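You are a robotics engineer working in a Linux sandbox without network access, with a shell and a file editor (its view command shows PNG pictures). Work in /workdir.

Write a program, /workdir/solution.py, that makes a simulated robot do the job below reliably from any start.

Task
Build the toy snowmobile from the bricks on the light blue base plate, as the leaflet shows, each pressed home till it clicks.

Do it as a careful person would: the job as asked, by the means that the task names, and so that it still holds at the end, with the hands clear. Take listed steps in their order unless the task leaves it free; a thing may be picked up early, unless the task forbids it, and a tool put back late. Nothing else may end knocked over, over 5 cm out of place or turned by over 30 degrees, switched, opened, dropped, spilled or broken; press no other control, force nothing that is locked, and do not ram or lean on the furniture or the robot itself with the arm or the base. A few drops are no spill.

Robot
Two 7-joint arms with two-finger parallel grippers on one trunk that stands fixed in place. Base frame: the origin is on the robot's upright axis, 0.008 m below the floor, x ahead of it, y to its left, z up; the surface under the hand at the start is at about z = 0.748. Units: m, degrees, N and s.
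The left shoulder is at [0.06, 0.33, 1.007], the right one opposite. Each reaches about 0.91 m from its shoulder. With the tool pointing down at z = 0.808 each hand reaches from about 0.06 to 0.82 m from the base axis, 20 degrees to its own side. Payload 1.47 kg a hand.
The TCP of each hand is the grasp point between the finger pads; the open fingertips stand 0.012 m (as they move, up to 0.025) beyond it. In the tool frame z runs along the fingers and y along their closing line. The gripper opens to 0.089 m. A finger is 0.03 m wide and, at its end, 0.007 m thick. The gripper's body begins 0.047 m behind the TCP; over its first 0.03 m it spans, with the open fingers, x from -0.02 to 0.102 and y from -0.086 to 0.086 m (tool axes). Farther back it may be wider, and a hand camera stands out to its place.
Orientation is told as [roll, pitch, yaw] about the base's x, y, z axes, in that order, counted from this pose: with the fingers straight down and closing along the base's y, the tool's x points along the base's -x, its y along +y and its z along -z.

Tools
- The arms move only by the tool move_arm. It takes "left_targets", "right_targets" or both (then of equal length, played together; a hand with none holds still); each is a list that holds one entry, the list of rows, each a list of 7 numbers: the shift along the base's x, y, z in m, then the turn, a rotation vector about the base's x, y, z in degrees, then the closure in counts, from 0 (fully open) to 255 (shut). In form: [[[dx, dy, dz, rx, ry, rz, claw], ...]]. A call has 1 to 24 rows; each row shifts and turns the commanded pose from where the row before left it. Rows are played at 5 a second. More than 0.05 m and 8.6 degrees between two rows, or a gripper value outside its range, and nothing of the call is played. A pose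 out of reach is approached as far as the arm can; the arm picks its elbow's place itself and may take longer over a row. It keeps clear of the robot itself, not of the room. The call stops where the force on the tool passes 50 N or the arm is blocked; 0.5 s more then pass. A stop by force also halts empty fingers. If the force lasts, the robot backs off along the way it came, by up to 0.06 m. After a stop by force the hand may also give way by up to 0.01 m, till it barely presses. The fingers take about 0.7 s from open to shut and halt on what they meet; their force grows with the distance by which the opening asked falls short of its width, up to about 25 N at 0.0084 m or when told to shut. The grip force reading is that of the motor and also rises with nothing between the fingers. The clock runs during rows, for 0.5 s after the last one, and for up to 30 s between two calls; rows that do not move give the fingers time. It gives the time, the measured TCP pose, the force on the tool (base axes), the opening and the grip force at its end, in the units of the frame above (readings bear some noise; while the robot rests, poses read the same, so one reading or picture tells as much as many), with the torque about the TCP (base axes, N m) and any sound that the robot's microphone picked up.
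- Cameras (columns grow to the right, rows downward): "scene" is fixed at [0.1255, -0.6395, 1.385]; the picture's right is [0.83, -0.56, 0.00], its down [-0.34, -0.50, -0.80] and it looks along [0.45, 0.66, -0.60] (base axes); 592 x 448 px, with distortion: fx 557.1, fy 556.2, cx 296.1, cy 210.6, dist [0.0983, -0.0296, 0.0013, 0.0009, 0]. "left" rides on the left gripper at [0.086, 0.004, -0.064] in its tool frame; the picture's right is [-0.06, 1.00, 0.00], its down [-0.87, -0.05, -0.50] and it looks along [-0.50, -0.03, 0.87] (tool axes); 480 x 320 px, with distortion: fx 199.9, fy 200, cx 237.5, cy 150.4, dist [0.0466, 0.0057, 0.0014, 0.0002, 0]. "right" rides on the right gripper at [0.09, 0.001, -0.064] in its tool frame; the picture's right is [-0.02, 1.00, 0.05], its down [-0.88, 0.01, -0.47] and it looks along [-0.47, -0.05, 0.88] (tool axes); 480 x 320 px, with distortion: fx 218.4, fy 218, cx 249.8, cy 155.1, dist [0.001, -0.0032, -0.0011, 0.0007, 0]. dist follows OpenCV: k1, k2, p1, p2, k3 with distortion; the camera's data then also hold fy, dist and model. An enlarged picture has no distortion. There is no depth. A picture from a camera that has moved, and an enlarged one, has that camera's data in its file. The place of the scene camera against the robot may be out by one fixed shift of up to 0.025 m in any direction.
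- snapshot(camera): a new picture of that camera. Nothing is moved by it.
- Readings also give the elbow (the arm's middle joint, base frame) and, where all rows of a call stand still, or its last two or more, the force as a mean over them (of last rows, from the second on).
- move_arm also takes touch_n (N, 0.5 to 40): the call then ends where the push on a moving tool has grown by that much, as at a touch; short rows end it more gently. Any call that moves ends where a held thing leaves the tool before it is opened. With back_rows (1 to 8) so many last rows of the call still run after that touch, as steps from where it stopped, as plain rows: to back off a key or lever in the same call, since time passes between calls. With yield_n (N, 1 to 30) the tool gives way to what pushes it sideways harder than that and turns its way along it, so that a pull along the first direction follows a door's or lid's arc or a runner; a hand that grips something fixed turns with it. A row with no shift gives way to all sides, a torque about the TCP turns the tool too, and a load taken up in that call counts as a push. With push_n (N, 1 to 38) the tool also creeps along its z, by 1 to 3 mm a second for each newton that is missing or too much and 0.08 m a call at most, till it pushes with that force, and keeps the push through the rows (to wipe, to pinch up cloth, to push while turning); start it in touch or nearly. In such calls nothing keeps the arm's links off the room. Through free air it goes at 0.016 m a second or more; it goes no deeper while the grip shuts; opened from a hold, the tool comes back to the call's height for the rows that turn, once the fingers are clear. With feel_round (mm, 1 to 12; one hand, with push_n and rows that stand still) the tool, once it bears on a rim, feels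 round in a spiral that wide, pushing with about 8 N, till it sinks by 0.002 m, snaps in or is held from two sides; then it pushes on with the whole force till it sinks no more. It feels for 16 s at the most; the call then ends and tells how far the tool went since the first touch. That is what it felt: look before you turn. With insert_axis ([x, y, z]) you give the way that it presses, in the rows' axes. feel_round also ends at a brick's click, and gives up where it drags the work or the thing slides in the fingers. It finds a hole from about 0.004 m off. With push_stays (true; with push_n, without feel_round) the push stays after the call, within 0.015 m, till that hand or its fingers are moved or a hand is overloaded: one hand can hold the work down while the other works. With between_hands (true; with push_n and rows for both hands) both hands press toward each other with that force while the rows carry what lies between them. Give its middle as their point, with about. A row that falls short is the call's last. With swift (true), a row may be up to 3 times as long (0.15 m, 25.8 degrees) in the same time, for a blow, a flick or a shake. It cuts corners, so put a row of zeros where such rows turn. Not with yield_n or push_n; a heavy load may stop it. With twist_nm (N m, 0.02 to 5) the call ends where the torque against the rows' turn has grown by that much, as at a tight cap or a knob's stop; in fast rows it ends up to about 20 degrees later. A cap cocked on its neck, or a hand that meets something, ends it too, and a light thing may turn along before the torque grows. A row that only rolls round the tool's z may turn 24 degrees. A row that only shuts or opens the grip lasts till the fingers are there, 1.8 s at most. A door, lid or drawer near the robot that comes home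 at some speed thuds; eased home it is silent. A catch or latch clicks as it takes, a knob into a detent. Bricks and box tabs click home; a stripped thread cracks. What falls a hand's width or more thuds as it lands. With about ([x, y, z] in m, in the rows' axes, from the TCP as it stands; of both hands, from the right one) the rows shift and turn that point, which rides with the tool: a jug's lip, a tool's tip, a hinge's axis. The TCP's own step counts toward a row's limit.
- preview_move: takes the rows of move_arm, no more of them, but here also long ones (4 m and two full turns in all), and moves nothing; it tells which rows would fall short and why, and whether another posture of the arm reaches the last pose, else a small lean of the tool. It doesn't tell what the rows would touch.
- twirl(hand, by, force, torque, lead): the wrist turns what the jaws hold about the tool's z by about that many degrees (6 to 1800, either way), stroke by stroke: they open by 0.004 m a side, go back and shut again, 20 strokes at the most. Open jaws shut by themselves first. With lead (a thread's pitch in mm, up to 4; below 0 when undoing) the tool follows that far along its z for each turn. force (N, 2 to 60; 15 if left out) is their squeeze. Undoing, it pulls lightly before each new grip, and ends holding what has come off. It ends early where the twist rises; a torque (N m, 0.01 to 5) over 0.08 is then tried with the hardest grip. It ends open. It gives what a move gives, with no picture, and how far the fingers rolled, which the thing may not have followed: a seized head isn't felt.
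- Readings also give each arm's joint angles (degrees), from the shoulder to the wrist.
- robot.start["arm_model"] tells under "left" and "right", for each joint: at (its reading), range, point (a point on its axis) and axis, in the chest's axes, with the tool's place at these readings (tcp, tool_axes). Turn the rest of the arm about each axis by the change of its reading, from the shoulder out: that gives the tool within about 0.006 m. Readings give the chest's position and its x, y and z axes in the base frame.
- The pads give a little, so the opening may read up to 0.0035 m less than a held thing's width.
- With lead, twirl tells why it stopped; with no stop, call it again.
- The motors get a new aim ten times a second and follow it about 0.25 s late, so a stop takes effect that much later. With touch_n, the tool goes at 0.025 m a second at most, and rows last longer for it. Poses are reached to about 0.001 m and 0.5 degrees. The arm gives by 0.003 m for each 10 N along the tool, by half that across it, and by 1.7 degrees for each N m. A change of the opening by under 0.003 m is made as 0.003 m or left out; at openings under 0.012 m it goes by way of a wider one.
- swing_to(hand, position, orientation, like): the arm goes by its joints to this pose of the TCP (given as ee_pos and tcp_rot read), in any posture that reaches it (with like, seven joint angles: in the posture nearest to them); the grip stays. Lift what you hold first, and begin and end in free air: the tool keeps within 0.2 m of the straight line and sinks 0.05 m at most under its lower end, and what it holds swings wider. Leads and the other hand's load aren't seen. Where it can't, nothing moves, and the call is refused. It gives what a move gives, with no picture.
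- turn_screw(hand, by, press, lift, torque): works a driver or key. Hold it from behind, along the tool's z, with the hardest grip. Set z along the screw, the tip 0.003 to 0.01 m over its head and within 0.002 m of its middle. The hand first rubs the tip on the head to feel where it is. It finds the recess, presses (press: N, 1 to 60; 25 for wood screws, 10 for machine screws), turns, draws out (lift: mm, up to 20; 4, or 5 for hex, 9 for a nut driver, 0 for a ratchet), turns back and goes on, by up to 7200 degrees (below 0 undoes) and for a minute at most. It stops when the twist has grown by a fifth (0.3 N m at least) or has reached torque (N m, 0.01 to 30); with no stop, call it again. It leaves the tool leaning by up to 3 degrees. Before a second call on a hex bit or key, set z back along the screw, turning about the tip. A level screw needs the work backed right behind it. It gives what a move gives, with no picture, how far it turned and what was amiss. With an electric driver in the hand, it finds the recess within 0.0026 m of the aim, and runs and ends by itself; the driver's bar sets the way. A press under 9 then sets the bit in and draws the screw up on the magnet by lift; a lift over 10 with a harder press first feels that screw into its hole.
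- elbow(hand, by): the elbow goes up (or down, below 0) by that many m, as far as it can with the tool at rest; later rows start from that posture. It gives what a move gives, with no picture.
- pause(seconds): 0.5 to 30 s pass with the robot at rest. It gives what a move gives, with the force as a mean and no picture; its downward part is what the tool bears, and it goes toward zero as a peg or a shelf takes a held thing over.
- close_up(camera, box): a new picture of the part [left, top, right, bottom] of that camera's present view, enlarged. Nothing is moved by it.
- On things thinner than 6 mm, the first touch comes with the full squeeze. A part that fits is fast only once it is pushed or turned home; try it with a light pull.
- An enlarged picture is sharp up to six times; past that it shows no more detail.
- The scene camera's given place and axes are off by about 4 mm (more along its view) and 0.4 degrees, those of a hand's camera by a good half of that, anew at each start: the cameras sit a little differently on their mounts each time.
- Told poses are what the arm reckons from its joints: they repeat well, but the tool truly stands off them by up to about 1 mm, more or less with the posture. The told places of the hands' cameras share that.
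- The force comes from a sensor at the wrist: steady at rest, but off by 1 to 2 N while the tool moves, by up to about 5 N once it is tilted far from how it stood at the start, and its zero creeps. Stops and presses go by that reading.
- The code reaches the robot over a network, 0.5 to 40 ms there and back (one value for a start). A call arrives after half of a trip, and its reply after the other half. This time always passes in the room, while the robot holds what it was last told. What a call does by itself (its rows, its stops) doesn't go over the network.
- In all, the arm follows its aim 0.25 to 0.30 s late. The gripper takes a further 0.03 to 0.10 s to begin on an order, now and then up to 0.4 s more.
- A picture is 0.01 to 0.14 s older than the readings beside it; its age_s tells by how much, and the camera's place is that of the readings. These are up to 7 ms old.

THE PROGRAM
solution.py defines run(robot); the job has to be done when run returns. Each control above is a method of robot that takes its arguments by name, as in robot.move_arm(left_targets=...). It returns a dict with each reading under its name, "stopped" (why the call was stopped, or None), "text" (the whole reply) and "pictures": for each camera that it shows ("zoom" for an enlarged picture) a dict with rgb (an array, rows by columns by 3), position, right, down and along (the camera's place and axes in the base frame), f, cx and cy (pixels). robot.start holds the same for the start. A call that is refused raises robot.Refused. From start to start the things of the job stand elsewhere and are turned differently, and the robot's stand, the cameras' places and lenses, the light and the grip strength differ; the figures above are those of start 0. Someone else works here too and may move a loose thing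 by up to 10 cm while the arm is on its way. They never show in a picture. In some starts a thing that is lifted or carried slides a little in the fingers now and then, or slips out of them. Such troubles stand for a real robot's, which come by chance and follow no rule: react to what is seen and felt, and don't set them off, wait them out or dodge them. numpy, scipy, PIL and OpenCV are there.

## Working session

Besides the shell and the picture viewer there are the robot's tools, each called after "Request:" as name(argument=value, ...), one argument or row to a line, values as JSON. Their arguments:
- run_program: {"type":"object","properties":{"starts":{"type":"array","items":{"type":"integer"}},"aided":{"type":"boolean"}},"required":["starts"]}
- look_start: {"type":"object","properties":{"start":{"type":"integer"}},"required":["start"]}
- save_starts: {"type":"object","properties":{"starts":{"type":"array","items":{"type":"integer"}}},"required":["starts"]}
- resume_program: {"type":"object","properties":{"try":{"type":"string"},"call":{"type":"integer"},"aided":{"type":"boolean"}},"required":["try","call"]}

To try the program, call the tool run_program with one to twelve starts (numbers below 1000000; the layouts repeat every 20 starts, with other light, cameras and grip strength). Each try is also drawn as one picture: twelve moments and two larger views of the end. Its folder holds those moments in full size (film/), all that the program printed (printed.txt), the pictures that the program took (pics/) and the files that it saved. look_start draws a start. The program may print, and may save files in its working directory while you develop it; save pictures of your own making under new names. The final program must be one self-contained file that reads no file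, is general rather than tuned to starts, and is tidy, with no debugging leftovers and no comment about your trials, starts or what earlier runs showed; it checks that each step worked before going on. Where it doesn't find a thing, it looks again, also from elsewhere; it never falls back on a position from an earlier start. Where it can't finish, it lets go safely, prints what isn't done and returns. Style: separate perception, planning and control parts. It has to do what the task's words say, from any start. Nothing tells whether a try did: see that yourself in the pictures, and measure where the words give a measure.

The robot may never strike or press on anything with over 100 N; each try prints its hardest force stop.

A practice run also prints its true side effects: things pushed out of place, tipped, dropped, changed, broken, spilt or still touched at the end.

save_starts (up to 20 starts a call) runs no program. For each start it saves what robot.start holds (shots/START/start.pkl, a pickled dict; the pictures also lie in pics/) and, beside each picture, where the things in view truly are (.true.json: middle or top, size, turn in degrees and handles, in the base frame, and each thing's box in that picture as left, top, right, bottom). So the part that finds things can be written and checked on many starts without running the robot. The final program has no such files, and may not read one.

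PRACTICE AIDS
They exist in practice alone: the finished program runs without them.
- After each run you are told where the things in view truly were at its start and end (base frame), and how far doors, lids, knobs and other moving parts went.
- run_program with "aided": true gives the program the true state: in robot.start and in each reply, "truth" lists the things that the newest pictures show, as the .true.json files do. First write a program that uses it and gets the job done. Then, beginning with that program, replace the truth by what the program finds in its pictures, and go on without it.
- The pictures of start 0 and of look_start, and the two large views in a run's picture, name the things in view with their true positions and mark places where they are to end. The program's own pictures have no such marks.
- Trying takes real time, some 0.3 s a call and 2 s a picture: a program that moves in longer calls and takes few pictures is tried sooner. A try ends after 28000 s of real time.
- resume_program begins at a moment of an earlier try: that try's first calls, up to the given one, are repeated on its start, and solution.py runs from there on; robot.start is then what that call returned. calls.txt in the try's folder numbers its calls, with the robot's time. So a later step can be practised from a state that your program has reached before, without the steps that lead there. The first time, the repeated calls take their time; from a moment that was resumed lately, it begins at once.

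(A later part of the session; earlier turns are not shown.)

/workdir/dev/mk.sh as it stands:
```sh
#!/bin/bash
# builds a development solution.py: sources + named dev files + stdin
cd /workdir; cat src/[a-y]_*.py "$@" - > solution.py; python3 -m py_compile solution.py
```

```bash
cd /workdir && cat src/p_work.py dev/trace.py dev/ed.py dev/sum.py
```

```text
# ---------------------------------------------------------------------------------------------------------------
# Control: taking, putting down and pressing home
# ---------------------------------------------------------------------------------------------------------------

FORCES_IN_GRIP = (10, 16, 21, 25, 29)
FORCES_ON_TOP = (12, 20, 27, 34, 40, 45)


class Handling:
    """One move of a brick, from taking it to letting it go. hold is its pose in the hand while it is held."""
    OVER_STUDS, IN_HOLES = STUD_HEIGHT + 1.3 * MM, STUD_HEIGHT - 0.8 * MM
    SEARCH = MM * np.array([(0, 0), (0, 0), (0.5, 0), (-0.5, 0), (0, 0.5), (0, -0.5), (1, 0), (-1, 0)])

    def __init__(self, crew, lookout, planner, move):
        self.crew, self.lookout, self.planner, self.move = crew, lookout, planner, move
        self.world, self.arm, self.kind = crew.world, crew.arm_of(move.limb), move.brick.kind
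        self.hold, self.on_studs = None, False

    @property
    def gripping(self):
        return -4 * MM < self.arm.opening - self.move.grasp.width < 1.5 * MM

    @property
    def carried(self):
        return self.arm.pose @ self.hold

    def hand_for(self, pose, height=0.0):
        return shifted(pose, height * UP) @ inverse(self.hold)

    def height_over(self, seat):
        return self.carried[2, 3] - seat[2, 3]

    def check_grip(self):
        if not self.gripping:
            raise Trouble(f"the {self.kind.name} is not in the hand")

    def reach_for(self):
        brick, grasp = self.move.brick, self.move.grasp
        self.crew.travel(self.arm, drawn_off(brick.pose @ inverse(grasp.hold), HOVER), grasp.opening)
        self.lookout.measure_brick(self.arm, brick)
        self.world.loose.remove(brick)

    def pinch(self, pose):
        """From above, goes down round the brick, which lies in this pose, and shuts the fingers on it."""
        arm, grasp = self.arm, self.move.grasp
        hand = pose @ inverse(grasp.hold)
        arm.go(drawn_off(hand, HOVER - 5 * MM), opening=grasp.opening, rest=0)
        if arm.feel(hand, 4, 4 * MM) and apart(arm.pose, hand)[0] > 2 * MM:
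            raise Trouble(f"the fingers met something on their way down to the {self.kind.name}")
        if grasp.shallow and arm.pose[2, 3] > hand[2, 3] + 0.6 * MM:
            arm.go(shifted(hand, -0.6 * MM * UP), rest=0)
        arm.grip(0)
        self.check_grip()
        self.hold = grasp.hold

    def carry_over(self, pose, height):
        self.crew.travel(self.arm, self.hand_for(pose, height), load=carry(self.hold, self.kind.skin))
        self.check_grip()

    def look_at_hold(self):
        """Takes the hold anew from a picture; tells whether that shows the brick."""
        seen = self.lookout.measure_hold(self.arm, self.kind, self.hold)
        self.hold = self.hold if seen is None else seen
        return seen is not None

    def release(self):
        """Opens the fingers a little and lifts them clear."""
        self.arm.grip(max(self.arm.opening, self.move.grasp.width + Planner.RELEASE))
        self.hold = None
        self.arm.rise(HOVER)

    def put_down(self, goal):
        self.carry_over(goal, 15 * MM)
        self.look_at_hold()
        if not self.arm.feel(self.hand_for(goal, 3 * MM), 4, 3 * MM):
            self.arm.feel(self.hand_for(goal, -6 * MM))
        self.check_grip()
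        self.release()
        if tilt_of(goal) < 10:
            self.world.loose.append(Brick(self.kind, pose_at(*goal[:2, 3], self.world.table, yaw_of(goal))))

    def lay_aside(self):
        self.reach_for()
        self.pinch(self.move.brick.pose)
        self.put_down(self.move.goal)

    def bring_home(self, place):
        """Sets the brick on its studs and presses it home; if it will not go, takes it again and aims a little aside."""
        arm, world, brick = self.arm, self.world, self.move.brick
        turned = inverse(world.plate @ place.pose) @ self.move.goal
        self.reach_for()
        if self.kind.astray(inverse(self.move.goal) @ brick.pose) > 3 * MM or tilt_of(brick.pose) > 8:
            self.pinch(brick.pose)
            self.carry_over(self.move.goal, HOVER)
        for along, across in self.SEARCH:
            if self.hold is not None:
                self.set_on(place, pose_at(along, across) @ turned)
                arm.press(FORCES_IN_GRIP)
                self.release()
            off = self.see_home(place)
            if place in world.built:
                return
            if self.kind.astray(off) > 7 * MM:
                raise Trouble(f"the {self.kind.name} has come off its studs")
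            self.on_studs = True
            self.pinch(levelled(world.plate @ place.pose @ off @ turned))
            arm.rise(3 * MM)
        raise Trouble(f"the {self.kind.name} does not find its studs")

    def set_on(self, place, offset):
        """Looks at the brick and the model, and lowers the brick till it rests on the studs of its seat."""
        arm, world = self.arm, self.world
        for _ in range(3):
            if not self.look_at_hold():
                raise Trouble(f"the {self.kind.name} does not sit in the hand as it did")
            if not self.lookout.measure_plate(arm, blockers=[self.kind.hull.placed(self.carried).grown(MM)]):
                if not self.on_studs:
                    self.lookout.follow_plate(arm, self.kind, self.hold)
                raise Trouble("the base plate is not where it was")
            seat = world.plate @ place.pose @ offset
            if not arm.limb.fits(self.hand_for(seat, STUD_HEIGHT), self.move.grasp.width, self.planner.obstacles(), -MM):
                raise Trouble(f"the {self.kind.name} cannot be set on in this grip")
            beside = shifted(seat, 1.5 * MM * world.plate[:3, :3] @ self.planner.away_from_neighbours(place))
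            arm.go(self.hand_for(beside, self.height_over(seat)), rest=0)
            self.check_grip()
            if not arm.feel(self.hand_for(beside, self.OVER_STUDS), 4, 3 * MM):
                self.land(seat)
            self.check_grip()
            if self.height_over(seat) < self.OVER_STUDS:
                self.on_studs = True
                return
            arm.rise(8 * MM)
        raise Trouble(f"the {self.kind.name} does not get down to its studs")

    def land(self, seat):
        """From just over the studs, lines the brick up by the arm's readings and lowers it to a touch."""
        arm, over = self.arm, shifted(seat, self.OVER_STUDS * UP)
        for within in MM * np.array([0.35, 0.4, 0.5, np.inf]):
            for gain in (1, 0.7, 0.6, 0.6, 0.6):
                self.check_grip()
                arm.go(self.hand_for(nudged(arm.aim @ self.hold, gain * nudge_to(over, self.carried))), rest=0)
                if self.kind.astray(inverse(seat) @ self.carried) < 0.27 * MM:
                    break
            arm.feel(shifted(arm.aim, -10 * MM * UP), 2, 0.7 * MM)
            if self.kind.astray(inverse(seat) @ self.carried) < within or self.height_over(seat) < self.IN_HOLES:
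                return
            arm.go(shifted(arm.aim, 1.5 * MM * UP), rest=0)

    def see_home(self, place):
        """Presses on the brick from above while that can bring it home; gives its pose as told from its seat.

        It is pressed at first over the studs that bear it, then toward its higher end, then toward the other one.
        """
        ear, world = self.crew.ear, self.world
        for pressed, along in enumerate((0, PITCH, -PITCH, None)):
            off = self.lookout.measure_on_seat(self.arm, place)
            if off is None and not ear.clicked:
                raise Trouble(f"the {self.kind.name} is not on its seat")
            if off is None or (off[2, 3] < 2 * MM if ear.clicked else off[2, 3] < 0.7 * MM and along is None):
                world.built.append(place)
                ear.book()
                return off
            if off[2, 3] > 2.6 * MM and (pressed or self.kind.astray(off) > MM):
                return off
            if along is not None:
                point = self.planner.pressing_point(place, np.sign(off[2, 0]) * along)
                self.arm.press_at(carry(world.plate, point), FORCES_ON_TOP)
        raise Trouble(f"the {self.kind.name} does not go home")

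    def break_off(self):
        """Ends the move early: a brick that hangs in the hand is laid down, and the fingers are opened and lifted."""
        move = self.move
        if self.hold is not None and self.gripping and not self.on_studs:
            try:
                aside = move.final and self.planner.lay_down(move.limb, move.brick, move.grasp, move.goal[:3, :3])
                self.put_down(aside.goal if aside else move.brick.pose)
                return
            except Trouble:
                if self.gripping:
                    self.arm.go(shifted(self.arm.aim, -0.3 * UP), stride=5 * MM, rest=0, touch_n=4)
        self.release()


# ---------------------------------------------------------------------------------------------------------------
# The job
# ---------------------------------------------------------------------------------------------------------------

class Job:
    MOVES_PER_BRICK = 16

    def __init__(self, robot):
        self.world, self.setback = World(), (Trouble, robot.Refused)
        self.crew = Crew(robot, self.world)
        self.lookout = Lookout(self.crew, self.world)
        self.limbs = [arm.limb for arm in self.crew.arms]
        self.in_doubt, self.last_at = False, None

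    def build(self):
        for place in self.world.open_places():
            setbacks = 0
            for _ in range(self.MOVES_PER_BRICK):
                try:
                    self.survey(place, setbacks)
                    self.work_on(place, Planner(self.world, self.limbs, setbacks))
                except self.setback as trouble:
                    print(f"Step {place.step}: {trouble}.")
                    self.in_doubt, setbacks = True, setbacks + 1
                if place in self.world.built:
                    break
            else:
                raise Trouble(f"the {place.kind.name} could not be put on")
        self.firm_up()

    def survey(self, place, setbacks):
        """Looks at whatever is not known yet or is in doubt."""
        world, lookout = self.world, self.lookout
        if world.board is None:
            lookout.get_bearings()
            self.in_doubt, self.last_at = False, world.plate[:3, 3]
        looked, self.in_doubt = self.in_doubt, False
        if looked:
            lookout.look_round(place.kind, self.last_at, doubted=setbacks % 2 == 0)
        for arm in self.crew.arms:
            if not arm.calibrated:
                lookout.calibrate(arm)
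        if place.kind in world.missing() and not looked:
            lookout.look_round(place.kind, self.last_at)

    def work_on(self, place, planner):
        self.world.plate, shift = planner.building_site()
        move = planner.next_move(place, shift)
        if isinstance(move, Slide):
            self.slide(move)
            return
        handling = Handling(self.crew, self.lookout, planner, move)
        try:
            if move.final:
                handling.bring_home(place)
            else:
                handling.lay_aside()
        except self.setback:
            handling.break_off()
            raise
        finally:
            self.last_at = handling.arm.pose[:3, 3]

    def slide(self, move):
        """Draws a brick or the base plate over the table with the fingertips, and looks where it has got to."""
        arm, world = self.crew.arm_of(move.limb), self.world
        self.crew.travel(arm, shifted(move.hand, 10 * MM * UP), 0)
        try:
            if arm.feel(shifted(move.hand, -6 * MM * UP)):
                bearing = shifted(arm.aim, -2 * MM * UP)
                arm.go(bearing, shifted(bearing, move.shift), stride=3 * MM)
        finally:
            arm.rise(HOVER)
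        arm.grip(60 * MM)
        move.brick.pose = shifted(move.brick.pose, move.shift)
        if move.brick.kind != BASE:
            self.lookout.measure_brick(arm, move.brick)
            return
        world.plate = move.brick.pose
        for each in self.crew.arms:
            each.calibrated &= bool(world.built)
        if not self.lookout.measure_plate(arm):
            raise Trouble("the base plate did not follow the hand")

    def firm_up(self):
        """Presses on the bricks again, from the top down, for as long as a click is missing."""
        ear = self.crew.ear
        for number in range(len(LEAFLET), 0, -1):
            if ear.home >= len(LEAFLET):
                return
            touch = Planner(self.world, self.limbs).touch_on(self.world.model()[number], self.limbs)
            if touch:
                arm, before = self.crew.arm_of(touch.limb), self.world.plate
                self.crew.travel(arm, shifted(touch.hand, HOVER * UP), 0)
                if self.lookout.measure_plate(arm):
                    arm.press_at(carry(self.world.plate @ inverse(before) @ touch.hand, -tip_depth(0) * UP), FORCES_ON_TOP)
                    ear.book()
        if ear.home < len(LEAFLET):
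            print("All bricks look home, but not each of them was heard to click.")

    def finish(self):
        """Takes the hands clear and tells what is not done."""
        for arm in sorted(self.crew.arms, key=lambda arm: arm.aim[2, 3]):
            try:
                self.crew.park(arm)
            except self.setback as trouble:
                print(f"The {arm.side} hand stays where it is: {trouble}.")
        for place in self.world.open_places():
            print(f"Not done: the {place.kind.name} of step {place.step}.")


def run(robot):
    job = Job(robot)
    try:
        job.build()
    except job.setback as trouble:
        print(f"Stopping: {trouble}.")
    job.finish()

import time as _time
np.set_printoptions(suppress=True,linewidth=200,precision=4)
def fmt(p):
    return f"{np.round(p[:3,3]*1000,2)} {np.round(Rotation.from_matrix(p[:3,:3]).as_euler('xyz',degrees=True),2)}"
_play=Arm.play
def _tplay(self,poses,**o):
    ok=_play(self,poses,**o); r=self.reading; k=self.side
    extra=[l[:260] for l in r['text'].split('\n') if not l.startswith(('t:','left_','right_','chest','left joints','right joints','stops so far')) and 'as much as was asked' not in l]
    d=self.pose[:3,3]-self.aim[:3,3]
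    print(f"  [{self.robot._n-1}] {k[0]} {np.round(self.pose[:3,3]*1000,1)} {r[k+'_tcp_rot']} d{np.round(d*1000,1)} F{r[k+'_contact_force']} w{self.opening*1000:.1f} {o or ''} {'' if ok else 'STOP'} {extra or ''}".replace(', ',','))
    return ok
Arm.play=_tplay
def truth(r,name,k=0):
    t=[t for t in r['truth'] if t['name']==name][k]
    return pose_at(*t['centre'][:2],t['foot_top_z'][0],t['yaw'])
NAMES={BASE:'light blue base plate',SKI:'black one-by-four building plate',GREY_PLATE:'grey two-by-four building plate',TRACK:'black two-by-four brick',GREY_BRICK:'grey two-by-four brick',LONG_DECK:'red two-by-six building plate',SHORT_DECK:'red two-by-two building plate',SEAT:'black two-by-three brick',ENGINE:'red two-by-two brick',HOOD:'red two-by-three sloped brick',SCREEN:'white two-by-two sloped brick',RIDER:'green two-by-two brick',HELMET:'yellow two-by-two brick'}

import builtins as _b
_log=open('log.txt','w')
def print(*a): _b.print(*a,file=_log,flush=True)
import pickle as _pk
_t0=_time.time()
def _wrapf(name,show):
    f=globals()[name]
    def g(*a,**k):
        t=_time.process_time(); r=f(*a,**k); show(r,_time.process_time()-t,*a,**k); return r
    globals()[name]=g
def _ff(f): return f"{fmt(f.pose)} s{f.support:.2f} o{f.outline:.2f} n{f.count}"
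_n=[0]
def _dump(tag,view,**k):
    _n[0]+=1
    _pk.dump(dict(png=cv2.imencode('.png',view.rgb)[1],camera=view.camera,focal=view.focal,centre=view.centre,blockers=[(b.normals,b.offsets,b.corners) for b in view.blockers],**k),open(f'{tag}{_n[0]:03d}.pkl','wb')); return _n[0]
def _srec(r,t,view,middle,radius,kinds,levels,wood):
    n=_dump('rec',view,middle=middle,radius=radius,kinds=[k.name for k in kinds],levels=levels,wood=wood)
    print(f'rec#{n}',np.round(middle[:2]*1000),round(radius*1000),r and (r[0].name,_ff(r[1])),f'{t:.1f}s')
_wrapf('recognise',_srec)
_wrapf('locate',lambda r,t,shape,view,guesses,reach,leeway,**k: print('loc#%d'%_dump('loc',view,parts=[(p.name,q) for p,q in shape.parts],guesses=guesses,reach=reach,leeway=leeway,pose=r.pose,k=k),len(shape.solids),_ff(r),f'{t:.1f}s'))
_wrapf('find_board',lambda r,t,*a: print('board',_ff(r),f'{t:.1f}s'))
def _scam(r,t,sights,mount,*a):
    print('camera',fmt(r[0]),'plate',fmt(r[1]),round(r[2]*1000,2))
    for h,s in sights: print('    ',fmt(h),'miss',fmt(inverse(r[1])@h@r[0]@mount@s))
_wrapf('fit_camera',_scam)
def _wrapm(cls,name,before=None,after=None):
    f=getattr(cls,name)
    def g(self,*a,**k):
        if before: before(self,*a,**k)
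        r=f(self,*a,**k)
        if after: after(r,self,*a,**k)
        return r
    setattr(cls,name,g)
def _smove(m,s,p,sh):
    if isinstance(m,Slide): print(f'DRAW {m.brick.kind.name} {"RL"[m.limb.sense>0]} {np.round(m.shift[:2]*1000)} tilt {tilt_of(m.hand):.0f}'); return
    print(f'===== {m.brick.kind.name} {"RL"[m.limb.sense>0]} final={m.final} cost {m.grasp.cost:.1f} hold {fmt(m.grasp.hold)} from {fmt(m.brick.pose)} to {fmt(m.goal)} T{_time.time()-_t0:.0f}')
    if not m.final: print(f'NOTE tilt {tilt_of(m.brick.pose):.0f}>{tilt_of(m.goal):.0f} lean {tilt_of(m.brick.pose@inverse(m.grasp.hold)):.0f}>{tilt_of(m.goal@inverse(m.grasp.hold)):.0f} w{m.grasp.width*1000:.0f}')
_wrapm(Planner,'next_move',after=_smove)
_wrapm(Lookout,'measure_on_seat',after=lambda r,*a: print('   off',fmt(r)) if r is not None else print('NOTE unseen'))
_wrapm(Handling,'land',after=lambda r,s,seat: print('   off',fmt(inverse(seat)@s.carried),r))
_wrapm(Arm,'press',after=lambda r,s,f,*a: print('PRESS','grip' if f is FORCES_IN_GRIP else 'top',s.ear.clicked))
_wrapm(Lookout,'feel_height',after=lambda r,s,a: print('table',s.world.table,fmt(a.correction)))
_wrapm(Lookout,'look_round',after=lambda r,s,*a,**k: print('missing',[k.name for k in s.world.missing()],'clutter',[np.round(np.r_[c.corners.mean(0)[:2],np.ptp(c.corners[:,0])]*1000).tolist() for c in s.world.clutter]))
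_KN={k.name:k for k in [BASE]+[p.kind for p in LEAFLET]}
def _save(job,*a):
    w=job.world; r=job.crew.arms[0].robot
    if not hasattr(job,'_saved'): job._saved=1; _pk.dump(dict(r.start),open('start.pkl','wb'))
    n=r._n-1+getattr(r,'_off',0)
    _pk.dump(dict(w=(w.table,w.rim,w.plate,w.board,[LEAFLET.index(p) for p in w.built],[(b.kind.name,b.pose) for b in w.loose],[(c.normals,c.offsets,c.corners) for c in w.clutter]),
        arms=[dict(aim=a.aim,yaw=a.yaw,claw=a.claw,correction=a.correction,calibrated=a.calibrated,reading={k:v for k,v in a.reading.items() if k!='pictures'}) for a in job.crew.arms]),open(f'state{n}.pkl','wb'))
    print('state',n)
_wrapm(Job,'work_on',before=_save)
def resumed(robot,folder,n):
    import glob
    folder=glob.glob(f'/workdir/runs/{folder}')[0]
    robot.start=_pk.load(open(folder+'/start.pkl','rb')); d=_pk.load(open(f'{folder}/state{n}.pkl','rb'))
    job=Job(robot); w=job.world
    w.table,w.rim,w.plate,w.board,b,l,c=d['w']; w.built=[LEAFLET[i] for i in b]; w.loose=[Brick(_KN[k],p) for k,p in l]; w.clutter=[Solid(*x) for x in c]
    for a,s in zip(job.crew.arms,d['arms']): a.calibrated=True; vars(a).update(s)
    job.last_at=w.plate[:3,3]; job.crew.ear.home=job.crew.ear.booked=len(w.built); robot._off=n
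    return job
_wrapf('locate_plate',lambda r,t,shape,view,guesses,leeway: print('   plate',_ff(r),f'moved {apart(r.pose,guesses[0])[0]*1000:.1f}'))
_run=run
def run(robot):
    try: _run(robot)
    except Exception:
        import traceback; print('Stop CRASH',traceback.format_exc()[-900:]); raise SystemExit(1)
_wrapm(Arm,'straighten',before=lambda s: print('NOTE swing',s.side[0],np.round(s.joints[:3])),after=lambda r,s: print('   swung',s.joints))

_W=[None]
_wrapm(Lookout,'examine',before=lambda s,*a: _W.__setitem__(0,s.world))
def _sstray(r,t,views,kind,middle,reach,heights,known,wood,possible):
    w=_W[0]; ns=[_dump('ex',v,kind=kind.name,middle=middle,reach=reach,heights=heights,wood=wood,w=(w.table,w.plate,w.board,[LEAFLET.index(p) for p in w.built],[(b.kind.name,b.pose) for b in w.loose])) for v in views]
    f=max(r,key=lambda f:f.evidence,default=None)
    print(f'NOTE ex#{ns[0]}',f and f'h{(f.pose[2,3]-w.table)*1000:.0f} tilt{tilt_of(f.pose):.0f} s{f.support:.2f}',f'{t:.0f}s')
_wrapf('find_stray',_sstray)
G='src/a_geometry.py'; F='src/b_fit.py'; S='src/c_scene.py'; P='src/g_plan.py'; C='src/m_control.py'; N='src/n_look.py'; W='src/p_work.py'
def sub(f,a,b,n=1):
    s=open(f).read(); assert s.count(a)>=1,(f,a); open(f,'w').write(s.replace(a,b) if n==0 else s.replace(a,b,n))
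def between(f,a,b,new):
    s=open(f).read(); i=s.index(a); j=s.index(b,i+1) if b else len(s); open(f,'w').write(s[:i]+new+s[j:])
import re,sys,glob
for d in sorted(glob.glob(f'/workdir/runs/{sys.argv[1]}*')):
    out=''; clicks=0; n=0
    for l in open(d+'/log.txt'):
        m=re.match(r'  \[(\d+)\]',l)
        if m:
            n=int(m[1]); h=re.search(r"heard: ([^']*)",l)
            if h:
                clicks+=h[1].count('click')
                if h[1].replace('click','').strip(', '): out+=f' [{n}:{h[1]}]'
            if 'passed its limit' in l: out+=f' [{n}:FORCE]'
        elif l.startswith('====='):
            w=l.split(); out+=f" | {w[1][:3]}{w[2]}{w[3][0]} {w[4]}{'' if 'final=True' in l else '~'}@{n}"
        elif l.startswith('PRESS'): out+=' '+l.split()[1][0]+('C' if 'True' in l else '')
        elif l.startswith(('Step','Stop','DRAW','Not ','NOTE')) and not l.startswith('Not done'): out+=f' <<{n} '+l.strip()[:110]+'>>'
    print('##',d.split('/')[-1],'clicks',clicks,out)
```

```bash
cd /workdir && cat src/b_fit.py
```

```text
# ---------------------------------------------------------------------------------------------------------------
# Perception: pictures, and fitting known shapes to their edges
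# ---------------------------------------------------------------------------------------------------------------

@dataclass
class View:
    """An undistorted picture, its camera's pose (x right, y down, z along), what blocks it, and the pixels to search."""
    rgb: np.ndarray
    camera: np.ndarray
    focal: float
    centre: np.ndarray
    blockers: list = field(default_factory=list)
    known: object = True

    @property
    def eye(self):
        return self.camera[:3, 3]

    @cached_property
    def tones(self):
        """The picture with its dark tones spread out, so that edges on black bricks count too."""
        return cv2.GaussianBlur(np.log(self.rgb.astype(np.float32) + 40), (0, 0), 0.7)

    @cached_property
    def light(self):
        """The picture in amounts of light; only there a blurred edge is steepest at its true place."""
        return cv2.GaussianBlur((self.rgb.astype(np.float32) / 255) ** 2.2, (0, 0), 0.7)

    def within(self, frame):
        """The same view with all places told in another frame."""
        back = inverse(frame)
        return replace(self, camera=back @ self.camera, blockers=[solid.placed(back) for solid in self.blockers])

    def project(self, points):
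        local = (points - self.eye) @ self.camera[:3, :3]
        return self.focal * local[..., :2] / np.maximum(local[..., 2:], 1e-3) + self.centre

    def rays(self, pixels):
        flat = (np.asarray(pixels, float) - self.centre) / self.focal
        return np.concatenate([flat, np.ones_like(flat[..., :1])], axis=-1) @ self.camera[:3, :3].T

    def on_level(self, pixels, z):
        rays = self.rays(pixels)
        return self.eye + rays * (z - self.eye[2]) / np.minimum(rays[..., 2:], -1e-3)

    def frames(self, pixels, border=0.0):
        rows, columns = self.rgb.shape[:2]
        return ((pixels >= border) & (pixels <= np.array([columns, rows]) - 1 - border)).all(axis=-1)

    def shows(self, points, border=2.0):
        seen = self.frames(self.project(points), border)
        for solid in self.blockers:
            seen[seen] = ~solid.hides(points[seen], self.eye)
        return seen

    def pixels_per_metre(self, point):
        return self.focal / max((point - self.eye) @ self.camera[:3, 2], 0.02)

    def from_above(self, middle, half, grain):
        """A square round a point as a camera at the same place, looking straight down, would show it."""
        count = 2 * int(half / grain) + 1
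        offset = (middle - self.eye)[:2] / grain * (1, -1)
        plan = View(self.rgb, pose_from(np.diag([1.0, -1, -1]), self.eye), (self.eye[2] - middle[2]) / grain,
                    count // 2 - offset, self.blockers)
        pixels = self.project(plan.on_level(np.dstack(np.meshgrid(np.arange(count), np.arange(count))), middle[2]))
        blur = max(0.3, 0.4 * grain * self.pixels_per_metre(middle))
        plan.rgb = sample(cv2.GaussianBlur(self.rgb, (0, 0), blur), pixels)
        plan.known = self.frames(pixels, 2) & (sample(np.ones(self.rgb.shape[:2], np.float32) * self.known, pixels) > 0.5)
        return plan

    @cached_property
    def grain_field(self):
        """For each pixel the clearness of its edge times the cosine and sine of twice the edge's direction."""
        dx, dy = (cv2.Sobel(self.tones, cv2.CV_32F, i, 1 - i) / 8 for i in (1, 0))
        xx, yy, xy = (dx * dx).sum(axis=2), (dy * dy).sum(axis=2), (dx * dy).sum(axis=2)
        scale = self.known / (xx + yy + 0.05 ** 2)
        return cv2.GaussianBlur(np.dstack([(xx - yy) * scale, 2 * xy * scale]).astype(np.float32), (0, 0), 0.6)


def sample(image, pixels):
    """The image's values at an array of pixel positions of any shape."""
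    flat = np.asarray(pixels, np.float32).reshape(-1, 2)
    padded = np.concatenate([flat, np.zeros((1024 - len(flat) % 1024, 2), np.float32)]).reshape(-1, 1024, 2)
    values = cv2.remap(image, padded, None, cv2.INTER_LINEAR, borderMode=cv2.BORDER_REPLICATE)
    return values.reshape(-1, *image.shape[2:])[:len(flat)].reshape(*np.shape(pixels)[:-1], *image.shape[2:])


@dataclass
class Edges:
    """Points on a shape's edges, each with its direction, the normals of its two faces and its edge's number."""
    points: np.ndarray
    tangents: np.ndarray
    faces: np.ndarray
    number: np.ndarray
    on_stud: np.ndarray

    def __getitem__(self, chosen):
        return Edges(*(column[chosen] for column in vars(self).values()))

    def __len__(self):
        return len(self.points)

    def placed(self, pose):
        turn = pose[:3, :3].T
        return Edges(carry(pose, self.points), self.tangents @ turn, self.faces @ turn, self.number, self.on_stud)

    @staticmethod
    def of(points, tangents, faces, on_stud=False):
        count = len(points)
        return Edges(points, np.broadcast_to(tangents, (count, 3)), np.broadcast_to(faces, (count, 2, 3)),
                     np.zeros(count, int), np.full(count, on_stud))

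    @staticmethod
    def line(start, end, faces, spacing):
        count = max(2, round(np.linalg.norm(end - start) / spacing))
        return Edges.of(start + np.outer((np.arange(count) + 0.5) / count, end - start), unit(end - start), faces)

    @staticmethod
    def ring(middle, radius, spacing, face, free=False):
        """The rim of a round end that faces this way; that of a free-standing one also shows from the side."""
        count = 4 * max(2, round(np.pi * radius / spacing / 2))
        angles = np.arange(count) * 2 * np.pi / count
        outward = np.c_[np.cos(angles), np.sin(angles), np.zeros(count)]
        faces = np.stack(np.broadcast_arrays(face, outward), axis=1) if free else face
        return Edges.of(middle + radius * outward, np.cross(UP, outward), faces, on_stud=True)

    @staticmethod
    def join(groups):
        joined = Edges(*(np.concatenate(columns) for columns in zip(*(vars(group).values() for group in groups))))
        firsts = np.cumsum([0] + [group.number.max(initial=0) + 1 for group in groups[:-1]])
        joined.number = joined.number + np.repeat(firsts, [len(group) for group in groups])
        return joined


@lru_cache(maxsize=None)
def edges_of(kind, spacing):
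    normals, corners, count = kind.solid.normals, kind.solid.corners, len(kind.profile)
    groups = []
    for i in range(count):
        after = (i + 1) % count
        groups += [Edges.line(corners[i], corners[after], normals[[i, count]], spacing),
                   Edges.line(corners[count + i], corners[count + after], normals[[i, count + 1]], spacing),
                   Edges.line(corners[after], corners[count + after], normals[[i, after]], spacing)]
    groups += [Edges.ring(stud, radius, 1.3 * spacing, UP, radius == STUD_RADIUS)
               for stud in kind.studs for radius in (STUD_RADIUS, STUD_BORE)]
    if kind != BASE:
        groups += [Edges.line(kind.mouth[i - 1], kind.mouth[i], -UP, spacing) for i in range(4)]
        groups += [Edges.ring([(i - kind.length / 2) * PITCH, 0, 0], radius, 1.3 * spacing, -UP)
                   for i in range(1, kind.length) for radius in (TUBE_RADII if kind.width > 1 else [PIN_RADIUS])]
    return Edges.join(groups)


class Shape:
    """Upright bricks that are joined to one body, each as its kind and its pose in the body's frame."""

    def __init__(self, parts, spacing=1.5 * MM):
        self.parts, self.solids = parts, [kind.solid.placed(pose) for kind, pose in parts]
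        studs = np.vstack([carry(pose, kind.studs) for kind, pose in parts])
        self.studs = studs[self.bare(studs)]
        edges = Edges.join([edges_of(kind, spacing).placed(pose) for kind, pose in parts])
        self.edges = edges[self.bare(edges.points)]

    def bare(self, points):
        return np.all([solid.gap(points) > -0.1 * MM for solid in self.solids], axis=0)

    def hidden_by_studs(self, points, eye):
        sight = eye - points
        rise = np.where(np.abs(sight[:, 2:]) < 1e-6, 1e-6, sight[:, 2:])
        top = (self.studs[:, 2] - 0.1 * MM - points[:, 2:]) / rise
        foot = top - STUD_HEIGHT / rise
        first, last = np.minimum(top, foot).clip(0), np.maximum(top, foot)
        dx, dy = self.studs[:, 0] - points[:, :1], self.studs[:, 1] - points[:, 1:2]
        run = np.maximum((sight[:, :2] ** 2).sum(axis=1, keepdims=True), 1e-12)
        nearest = np.clip((dx * sight[:, :1] + dy * sight[:, 1:2]) / run, first, last)
        miss = np.hypot(dx - nearest * sight[:, :1], dy - nearest * sight[:, 1:2])
        return ((last > first) & (miss < STUD_RADIUS + 0.3 * MM)).any(axis=1)

    def facing(self, eye):
        """The edges that the shape itself does not hide from an eye given in its own frame."""
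        edges = self.edges
        edges = edges[(np.einsum("nfk,nk->nf", edges.faces, unit(eye - edges.points)) > 0.08).any(axis=1)]
        for solid in self.solids:
            edges = edges[~solid.hides(edges.points, eye, grown=-0.05 * MM)]
        return edges[~self.hidden_by_studs(edges.points, eye)]

    def seen(self, view, pose):
        edges = self.facing(carry(inverse(pose), view.eye))
        return edges[view.shows(carry(pose, edges.points))]


@lru_cache(maxsize=None)
def shape_of(kind, spacing=1.5 * MM):
    return Shape([(kind, np.eye(4))], spacing)


def trace(view, edges, pose):
    """Where edge points fall in a picture, and the direction across the edge there."""
    pixels = view.project(carry(pose, edges.points))
    along = unit(view.project(carry(pose, edges.points + 1e-4 * edges.tangents)) - pixels)
    return pixels, np.c_[-along[:, 1], along[:, 0]]


def slopes_across(image, pixels, across, steps):
    """How fast the image changes on short lines across edge points, at all of the steps but the outermost."""
    line = pixels[:, None] + steps[None, :, None] * across[:, None]
    along = np.c_[across[:, 1], -across[:, 0]][:, None]
    profile = sum(sample(image, line + side * along) for side in (-1.2, 0.0, 1.2)) / 3
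    return (profile[:, 2:] - profile[:, :-2]) / (steps[2] - steps[0])


def find_steps(view, pixels, across, reach):
    """Looks up to reach pixels across each edge point for a step in tone; gives its distance and its clearness."""
    steps = np.arange(-np.ceil(reach) - 2, np.ceil(reach) + 2.1, 0.5 if reach < 6 else 1.0)
    slope = np.linalg.norm(slopes_across(view.tones, pixels, across, steps), axis=2)
    before, here, after, steps_here = slope[:, :-2], slope[:, 1:-1], slope[:, 2:], steps[2:-2]
    peak = (here >= before) & (here > after)
    merit = peak * np.sqrt(here) * np.exp(-0.5 * (steps_here / reach) ** 2)
    best = (np.arange(len(pixels)), merit.argmax(axis=1))
    distance, strength = steps_here[best[1]], here[best] * peak[best]
    if reach < 4:
        steps = np.arange(-3.5, 3.6, 0.5)
        slope = slopes_across(view.light, pixels + distance[:, None] * across, across, steps)
        slope = np.einsum("nsk,nk->ns", slope, unit(slope[:, slope.shape[1] // 2]))
        crest = (slope - 0.5 * slope.max(axis=1, keepdims=True)).clip(0) + 1e-9
        distance = distance + crest @ steps[1:-1] / crest.sum(axis=1)
    return distance, strength ** 2 / (strength ** 2 + 0.04 ** 2)


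def support_of(misses, clearness):
    return clearness * np.exp(-0.5 * (misses / 0.8) ** 2)


@dataclass
class Fit:
    """A pose, the share of all edge points and of those off the studs that pictures bear out, and their number."""
    pose: np.ndarray
    support: float = 0.0
    outline: float = 0.0
    count: int = 0

    @staticmethod
    def of(pose, misses, clearness, on_stud):
        support = support_of(misses, clearness)
        return Fit(pose, support.mean(), support[~on_stud].sum() / max((~on_stud).sum(), 1), len(support))

    @property
    def evidence(self):
        """How many more points are borne out than chance would have."""
        return (self.support - 0.35) * self.count


ON_TABLE = np.array([0.05, 0.05, 0.15 * MM, 1e-4, 1e-4, 1.0])
LEVEL = np.array([0.05, 0.05, 0.01, 1e-3, 1e-3, 1.0])
NEARLY_LEVEL = np.array([0.05, 0.05, 0.01, 0.01, 0.01, 1.0])
PINCHED = np.array([0.05, 0.05, 0.05, 0.01, 1.0, 0.01])
SNUG = np.array([0.3 * MM, 0.3 * MM, 0.3 * MM, 0.003, 0.003, 0.003])
LOOSE = np.array([0.01, 0.01, 0.01, 0.2, 0.2, 0.2])
FREE = np.array([0.05, 0.05, 0.05, 1.0, 1.0, 1.0])


def fit_shape(shape, views, guess, reach, leeway=ON_TABLE):
    """Moves a shape from a guess that is at most reach off till its edges lie on those in the pictures.

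    leeway is the doubt in the guess: three shifts and three turns (radians), along the axes of the base frame.
    """
    pose = guess
    seen = [(view, shape.seen(view, pose)) for view in views]
    seen = [(view, edges) for view, edges in seen if len(edges) >= 10]
    if not seen:
        return Fit(guess)
    scales = [view.pixels_per_metre(pose[:3, 3]) for view, _ in seen]
    rounds = 3 + max(0, int(np.ceil(np.log(reach * max(scales) / 1.5) / np.log(1.4))))
    for done in range(rounds):
        if done == rounds - 3 and reach > MM:
            seen = [(view, shape.seen(view, pose)) for view, _ in seen]
        rows, misses, weights, spans = [], [], [], []
        for (view, edges), scale in zip(seen, scales):
            span = max(1.5, reach * scale / 1.4 ** done)
            pixels, across = trace(view, edges, pose)
            distance, clearness = find_steps(view, pixels, across, span)
            points = carry(pose, edges.points)
            depth = (points - view.eye) @ view.camera[:3, 2]
            pull = np.c_[across * view.focal, -(across * (pixels - view.centre)).sum(axis=1)] / depth[:, None]
            pull = pull @ view.camera[:3, :3].T
            rows.append(np.c_[pull, np.cross(points - pose[:3, 3], pull)])
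            misses.append(distance)
            weights.append(clearness)
            spans.append(np.full(len(edges), span))
        rows, misses, weights, spans = map(np.concatenate, (rows, misses, weights, spans))
        strayed = nudge_to(pose, guess)
        step = np.zeros(6)
        for softness in (0.8, 0.5, 0.35, 0.3):
            trust = weights / (1 + ((misses - rows @ step) / (softness * spans)) ** 2) ** 2 / spans ** 2
            step = np.linalg.solve(rows.T @ (rows * trust[:, None]) + np.diag(leeway ** -2.0),
                                   rows.T @ (trust * misses) - strayed / leeway ** 2)
        pose = nudged(pose, step)
    return Fit.of(pose, misses - rows @ step, weights, np.concatenate([edges.on_stud for _, edges in seen]))


def weigh_shape(shape, view, pose):
    """How well a picture bears out a shape in just this pose."""
    edges = shape.seen(view, pose)
    if len(edges) < 10:
        return Fit(pose)
    return Fit.of(pose, *find_steps(view, *trace(view, edges, pose), 1.5), edges.on_stud)


def weigh_edges(shape, view, pose):
    """The edge points of a shape, about in this pose, that ought to show, and for each how well its edge does show."""
    pose = fit_shape(shape, [view], pose, MM, SNUG).pose
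    edges = shape.seen(view, pose)
    support = support_of(*find_steps(view, *trace(view, edges, pose), 1.5)) if len(edges) else np.zeros(0)
    return edges.placed(pose), np.bincount(edges.number, support)[edges.number] / np.bincount(edges.number)[edges.number]


def search_shapes(view, guesses, reach, grain=0.8 * MM):
    """Slides each guess, a shape with a pose, up to reach sideways; gives for each where its edges match best."""
    points = np.vstack([carry(pose, shape.edges.points[::5]) for shape, pose in guesses])
    middle = np.r_[(points.min(axis=0) + points.max(axis=0))[:2] / 2, np.median(points[:, 2])]
    radius = np.abs(view.on_level(view.project(points), middle[2]) - middle).max()
    plan = view.from_above(middle, min(radius, 0.11) + reach + 3 * MM, grain)
    slack, found = int(reach / grain), []
    side = len(plan.rgb) - 2 * slack
    for shape, pose in guesses:
        pixels, across = trace(plan, shape.seen(plan, pose), pose)
        cells = np.round(pixels).astype(int) - slack
        inside = ((cells >= 0) & (cells < side)).all(axis=1)
        (columns, rows), (dx, dy) = cells[inside].T, across[inside].T
        template = np.zeros((side, side, 2), np.float32)
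        np.add.at(template, (rows, columns), np.c_[dx * dx - dy * dy, 2 * dx * dy] / max(len(rows), 30))
        _, score, _, (column, row) = cv2.minMaxLoc(cv2.matchTemplate(plan.grain_field, template, cv2.TM_CCORR))
        found.append(Fit(shifted(pose, np.array([column - slack, slack - row, 0]) * grain), score, count=len(rows)))
    return found
```

```bash
cd /workdir && cat src/c_scene.py; dev/mk.sh dev/trace.py </dev/null; cat dev/seg.sh
```

```text
# ---------------------------------------------------------------------------------------------------------------
# Perception: the table, the base plate, the leaflet and loose bricks
# ---------------------------------------------------------------------------------------------------------------

def tint_of(rgb):
    """Brightness, blue against red, and green against both, on a scale where a change of light only adds."""
    red, green, blue = np.moveaxis(np.log(np.asarray(rgb, np.float32) + 12), -1, 0)
    return np.stack([(red + green + blue) / 3, blue - red, green - (red + blue) / 2], axis=-1)


def disc(radius):
    return cv2.getStructuringElement(cv2.MORPH_ELLIPSE, (2 * int(radius) + 1,) * 2)


def outlines(mask):
    return [contour[:, 0] for contour in
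            cv2.findContours(mask.astype(np.uint8), cv2.RETR_EXTERNAL, cv2.CHAIN_APPROX_NONE)[0]]


def silhouette(view, solids, grown=0):
    mask = np.zeros(view.rgb.shape[:2], np.uint8)
    for solid in solids:
        pixels = view.project(solid.corners).clip(-2e4, 2e4)
        cv2.fillConvexPoly(mask, cv2.convexHull(np.round(pixels).astype(np.int32)), 1)
    return cv2.dilate(mask, disc(grown)) > 0


def dots(view, points, radius):
    mask = np.zeros(view.rgb.shape[:2], np.uint8)
    for pixel in np.round(view.project(points)).astype(int).tolist():
        cv2.circle(mask, pixel, int(radius), 1, cv2.FILLED)
    return mask > 0


class Overview:
    """A wide picture seen as a map of the table: where wood shows, and where something else does."""
    GRAIN = 2.5 * MM

    def __init__(self, view, height):
        self.view, self.height = view, height
        ahead = view.on_level(view.centre, height)
        self.plan = view.from_above(ahead, 0.5, self.GRAIN)
        self.open = self.plan.known & ~silhouette(self.plan, view.blockers, 8)
        self.open[[0, -1]] = self.open[:, [0, -1]] = False
        self.tint = tint_of(self.plan.rgb)
        middle = np.pad(np.ones((len(self.open) - 240,) * 2, bool), 120)
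        warm = self.tint[self.open & middle]
        self.wood_tint = np.median(warm[warm[:, 1] <= np.percentile(warm[:, 1], 60)], axis=0)
        off = np.abs(self.tint - self.wood_tint)
        wood = (self.open & (off < [0.55, 0.2, 0.1]).all(axis=2)).astype(np.float32)
        for _ in range(2):
            usual = cv2.blur(self.tint * wood[..., None], (41, 41)) / (cv2.blur(wood, (41, 41))[..., None] + 1e-4)
            self.oddness = np.linalg.norm((self.tint - usual) / [0.3, 0.16, 0.1], axis=2)
            wood = (self.open & (self.oddness < 0.7)).astype(np.float32)
        wood = cv2.morphologyEx(wood.astype(np.uint8), cv2.MORPH_OPEN, disc(5))
        rim = cv2.convexHull(max(outlines(wood), key=cv2.contourArea, default=np.zeros((1, 2), np.int32)))
        self.table = cv2.fillConvexPoly(np.zeros_like(wood), rim, 1) > 0
        self.rim = self.plan.on_level(rim[:, 0], height)[:, :2]

    def spots(self, known, covered=np.zeros((0, 3))):
        """The middles and sizes of the patches that no known solid accounts for, or where points of one are covered."""
        inside = cv2.erode(self.table.astype(np.uint8), disc(2)) > 0
        odd = inside & self.open & (self.oddness > 1) & ~silhouette(self.plan, known, 3) | dots(self.plan, covered, 2)
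        odd = cv2.morphologyEx(odd.astype(np.uint8), cv2.MORPH_CLOSE, disc(1))
        odd = cv2.morphologyEx(odd, cv2.MORPH_OPEN, disc(2))
        patches = [patch for patch in outlines(odd) if cv2.contourArea(patch) * self.GRAIN ** 2 > (16 * MM) ** 2]
        circles = [cv2.minEnclosingCircle(patch) for patch in sorted(patches, key=cv2.contourArea, reverse=True)]
        return [(self.plan.on_level(middle, self.height + 8 * MM), radius * self.GRAIN)
                for middle, radius in circles if radius * self.GRAIN < 0.11]

    def paper_edge(self, inner, outer):
        """For pairs of points, from 0 to 1, how clearly paper shows at the first and wood at the second."""
        layers = np.dstack([self.tint - self.wood_tint, self.open]).astype(np.float32)
        paper, wood = (sample(layers, self.plan.project(points)) for points in (inner, outer))
        step = ((paper - wood)[..., :2] / 0.15).clip(0, 1).prod(axis=-1)
        return step * paper[..., 3] * wood[..., 3] * (np.abs(wood[..., :3]) < [0.7, 0.3, 0.15]).all(axis=-1)

    def plate_guesses(self):
        """Poses of the light blue patches, the one most like the base plate in size first."""
        off = self.tint - self.wood_tint
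        blue = self.open & self.table & (off[..., 1] > 0.55) & (self.tint[..., 1] > 0.15) & (off[..., 0] > -0.5)
        for step, radius in ((cv2.MORPH_CLOSE, 2), (cv2.MORPH_OPEN, 3), (cv2.MORPH_CLOSE, 16)):
            blue = cv2.morphologyEx(blue.astype(np.uint8), step, disc(radius))
        guesses = []
        for patch in outlines(blue):
            points = self.plan.on_level(patch, self.height + LAYER)[:, :2]
            (x, y), sides, yaw = cv2.minAreaRect(points.astype(np.float32))
            misfit = np.abs(np.sort(sides)[::-1] / BASE.size[:2] - 1).max()
            if misfit < 0.35:
                guesses.append((misfit, pose_at(x, y, self.height, yaw + 90 * (sides[1] > sides[0]))))
        return [pose for _, pose in sorted(guesses, key=lambda pair: pair[0])]


BOARD_WIDTH, BOARD_HEIGHT, BOARD_LEAN, BOARD_DEPTH = 0.42, 0.265, 0.135, 0.195
BOARD = Solid.prism([(0, 0), (BOARD_DEPTH, 0), (BOARD_LEAN, BOARD_HEIGHT)], BOARD_WIDTH)


def find_board(overviews):
    """The pose of the leaflet's foot: where paper lies just inside its lower border, and wood just outside."""
    rise, half = np.array([BOARD_LEAN, 0, BOARD_HEIGHT]), BOARD_WIDTH / 2
    border = [([0, y, 0], unit(rise)) for y in np.linspace(-0.95 * half, 0.95 * half, 16)]
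    border += [([0, side * half, 0] + part * rise, [0, -side, 0]) for side in (-1, 1) for part in (0.04, 0.1, 0.2, 0.3)]
    points, inward = (np.array(column) for column in zip(*border))
    best, merit = np.array([0.75, 0.0, 0.0]), 0.0
    for spans, steps, inset in (((0.3, 0.4, 45), (0.012, 0.02, 3), 9 * MM), ((0.012, 0.024, 3), (0.003, 0.004, 1), 5 * MM)):
        xs, ys, yaws = (middle + np.arange(-span, span + step / 2, step) for middle, span, step in zip(best, spans, steps))
        places = np.array([(x, y, overviews[0].height) for x in xs for y in ys])
        merits = np.zeros((len(yaws), len(places)))
        for row, yaw in zip(merits, yaws):
            inner, outer = (places[:, None] + carry(pose_at(yaw=yaw), points + way * inset * inward) for way in (1, -1))
            row += np.mean([overview.paper_edge(inner, outer) for overview in overviews], axis=(0, 2))
        turn, place = np.unravel_index(merits.argmax(), merits.shape)
        best, merit = np.r_[places[place, :2], yaws[turn]], merits.max()
    return Fit(pose_at(*best[:2], overviews[0].height, best[2]), merit)


@lru_cache(maxsize=4)
def model_shape(places):
    return Shape([(BASE, np.eye(4))] + [(place.kind, place.pose) for place in places])


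def locate(shape, view, guesses, reach, leeway, tries=1):
    """The best fit of a shape that lies within reach of one of the guessed poses."""
    found = sorted(search_shapes(view, [(shape, guess) for guess in guesses], reach), key=lambda fit: -fit.support)
    fits = [fit_shape(shape, [view], rough.pose, 2 * MM, leeway) for rough in found[:tries]]
    return max(fits, key=lambda fit: fit.support)


def locate_plate(shape, view, guesses, leeway):
    """The fit of the base plate and what is built on it, near the guesses, of which the first is the likeliest.

    Its edges fit nearly as well some rows of studs aside, so these poses are weighed against each other.
    """
    def merit(pose):
        return weigh_shape(shape, view, pose).evidence + 8 * (apart(pose, guesses[0])[0] < PITCH / 2)

    pose = locate(shape, view, guesses, 12 * MM, leeway).pose
    for axis, span in ((1, 2), (0, 3), (1, 1)):
        pose = max((shifted(pose, count * PITCH * pose[:3, axis]) for count in range(-span, span + 1)), key=merit)
    return fit_shape(shape, [view], pose, MM, leeway)


def edge_directions(view, middle, radius, count=3):
    """The yaws, but for quarter turns, along which most edges near a point run."""
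    grain = view.from_above(middle, radius + 5 * MM, 0.8 * MM).grain_field
    angles = np.degrees(np.arctan2(-grain[..., 1], grain[..., 0])) / 2
    votes = np.bincount(np.round(angles).astype(int).ravel() % 90, (grain ** 2).sum(axis=2).ravel() ** 2, 90)
    votes = sum(np.roll(votes, shift) * (3 - abs(shift)) for shift in range(-2, 3))
    yaws = []
    for _ in range(count):
        yaws.append(votes.argmax())
        votes[np.abs(wrap(np.arange(90) - yaws[-1], 90)) < 6] = -1
    return yaws


def colour_of(view, kind, pose, wood_tint):
    """The name of a brick's colour. The darker half of it tells, as glare turns any colour white."""
    inside = cv2.erode(silhouette(view, [kind.solid.placed(pose)]).astype(np.uint8), disc(2)) > 0
    if carry(inverse(pose), view.eye)[2] < 0:
        inside &= ~silhouette(view, [Solid.box(kind.mouth[2], kind.mouth[0]).placed(pose)])
    tints = tint_of(view.rgb[inside & ~silhouette(view, view.blockers, 5)])
    if len(tints) < 30:
        return None
    darker = tints[tints[:, 0] <= np.median(tints[:, 0])]
    light, blue, green = np.median(darker, axis=0) - wood_tint
    if green < -0.25 and blue < 0:
        return "red"
    if green > 0.12 and blue < -0.45:
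        return "yellow"
    if green > 0.3:
        return "green"
    if blue + wood_tint[1] > 0.45 and blue > 0.9:
        return "blue"
    return "black" if light < -1.0 else "white" if kind.colour == "white" else "grey"


def recognise(view, middle, radius, kinds, table, wood_tint):
    """The kind and the fit that explain a spot best as a brick that lies on the table on any of its faces, or None."""
    guesses = [(kind, pose_at(*middle[:2], table, yaw + turn) @ rest)
               for yaw in edge_directions(view, middle, radius) for kind in kinds for rest in kind.rests
               for turn in range(0, kind.period if abs(rest[2, 2]) > 0.99 else 360, 90)]
    found = search_shapes(view, [(shape_of(kind), pose) for kind, pose in guesses], max(radius - 10 * MM, 15 * MM))
    likely = sorted(zip(guesses, found), key=lambda pair: -(pair[1].support - 0.15) * np.sqrt(pair[1].count))
    fits = [(kind, fit_shape(shape_of(kind), [view], rough.pose, 2 * MM, ON_TABLE)) for (kind, _), rough in likely[:16]]
    fits = [(kind, fit) for kind, fit in fits if fit.support > 0.45 and fit.outline > 0.5
            and view.shows(carry(fit.pose, kind.solid.corners)).mean() > 0.8
            and colour_of(view, kind, fit.pose, wood_tint) == kind.colour]
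    return max(fits, key=lambda pair: pair[1].evidence, default=None)


def covered_studs(shape, view, pose):
    """Points on the studs of a shape that ought to show in a picture, but do not."""
    edges, support = weigh_edges(shape, view, pose)
    return edges.points[edges.on_stud & (support < 0.35)]


def unexplained(view, known):
    """The view with the fingers, and all edges that some known shapes with their poses explain, left out of searches."""
    explained = silhouette(view, view.blockers, 5)
    for shape, pose in known:
        edges, support = weigh_edges(shape, view, pose)
        explained |= dots(view, edges.points[support > 0.6], 2 * MM * view.pixels_per_metre(pose[:3, 3]))
    return replace(view, blockers=[], known=~explained)


def search_any_way(view, kind, middle, reach, heights):
    """Rough poses, the likeliest first, of a brick that is turned anyhow and has its middle at one of these heights."""
    rises, angles = np.linspace(-1, 1, 240), np.arange(240) * 137.508 % 360
    sides = [carry(pose_at(yaw=angle), [np.sqrt(1 - rise ** 2), 0, rise])
             for rise, angle in zip(rises, angles) if angle < kind.period or abs(rise) == 1]
    frame = shifted(inverse(turned_up(view.eye - middle)), middle)
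    guesses = [(shape_of(kind, 2.5 * MM), pose_at(z=(height - middle[2]) / frame[2, 2], yaw=roll) @ turn)
               for turn in (turned_up(side) @ pose_at(*-kind.middle) for side in sides)
               for height in heights for roll in np.linspace(0, 360, 16 + 8 * kind.length, endpoint=False)]
    found = search_shapes(view.within(frame), guesses, reach, 1.3 * MM)
    return [frame @ fit.pose for fit in sorted(found, key=lambda fit: -(fit.support - 0.08) * np.sqrt(fit.count))]


def fit_in_space(shape, views, guess):
    """The fit to all views of a shape whose pose is right for the first one, but for its distance."""
    ray = unit(guess[:3, 3] - views[0].eye)
    guesses = [(shape, shifted(guess, step * MM * ray)) for step in range(-30, 31, 2)]
    scores = np.sum([[fit.support for fit in search_shapes(view, guesses, MM)] for view in views[1:]], axis=0)
    pose = fit_shape(shape, views, guesses[scores.argmax()][1], 2 * MM, FREE).pose
    fits = [fit_shape(shape, [view], pose, 0.7 * MM, SNUG) for view in views]
    support, outline = np.average([(fit.support, fit.outline) for fit in fits], 0, [fit.count + 1 for fit in fits])
    return Fit(pose, support, outline, sum(fit.count for fit in fits))


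def find_stray(views, kind, middle, reach, heights, known, wood_tint, possible):
    """Fits of a brick that may lie anyhow near a point, also on or against the known shapes, seen from several sides."""
    shape, fits = shape_of(kind), []
    for first in range(2):
        order = views[first:] + views[:first]
        rough = search_any_way(unexplained(order[0], known), kind, middle, reach, heights)
        flat = [fit_shape(shape, order[:1], pose, 2.5 * MM, LOOSE) for pose in rough[:60]]
        flat = [fit for fit in flat if colour_of(order[0], kind, fit.pose, wood_tint) == kind.colour]
        fits += [fit_in_space(shape, order, fit.pose) for fit in sorted(flat, key=lambda fit: -fit.evidence)[:12]]
    return [fit for fit in fits if fit.support > 0.45 and fit.outline > 0.45 and possible(fit.pose)]


def fit_camera(sights, mount, plate, table):
    """The correction to a camera's mount that makes its sights of the base plate agree, that plate, and the misfit.

    A sight is the hand's pose and the plate's pose in the camera's frame.
    """
    def misses(values):
        level = inverse(pose_at(values[6], values[7], table, values[8]))
        return np.array([twist_of(level @ hand @ pose_from_twist(values[:6]) @ mount @ seen) for hand, seen in sights])

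    def weighted(values):
        return np.r_[(misses(values) / np.repeat([0.5 * MM, 0.003], 3)).ravel(), values[:6] / np.repeat([4 * MM, 0.008], 3)]

    values = least_squares(weighted, np.r_[np.zeros(6), plate[:2, 3], yaw_of(plate)], loss="soft_l1", x_scale="jac").x
    misfit = np.linalg.norm(misses(values)[:, :3], axis=1).max()
    return pose_from_twist(values[:6]), pose_at(values[6], values[7], table, values[8]), misfit
#!/bin/bash
# seg.sh RUN first last
awk -v a=$2 -v b=$3 '/^  \[[0-9]+\]/{n=substr($1,2)+0} n>=a&&n<=b' $(ls -d /workdir/runs/${1}*|tail -1)/log.txt | grep -v "${4:-zzzz}" | sed 's/ \[[-0-9.]*,[-0-9.]*,[-0-9.]*\] d/ d/; s/  */ /g; s/; the commanded pose.*//' | cut -c1-170
```

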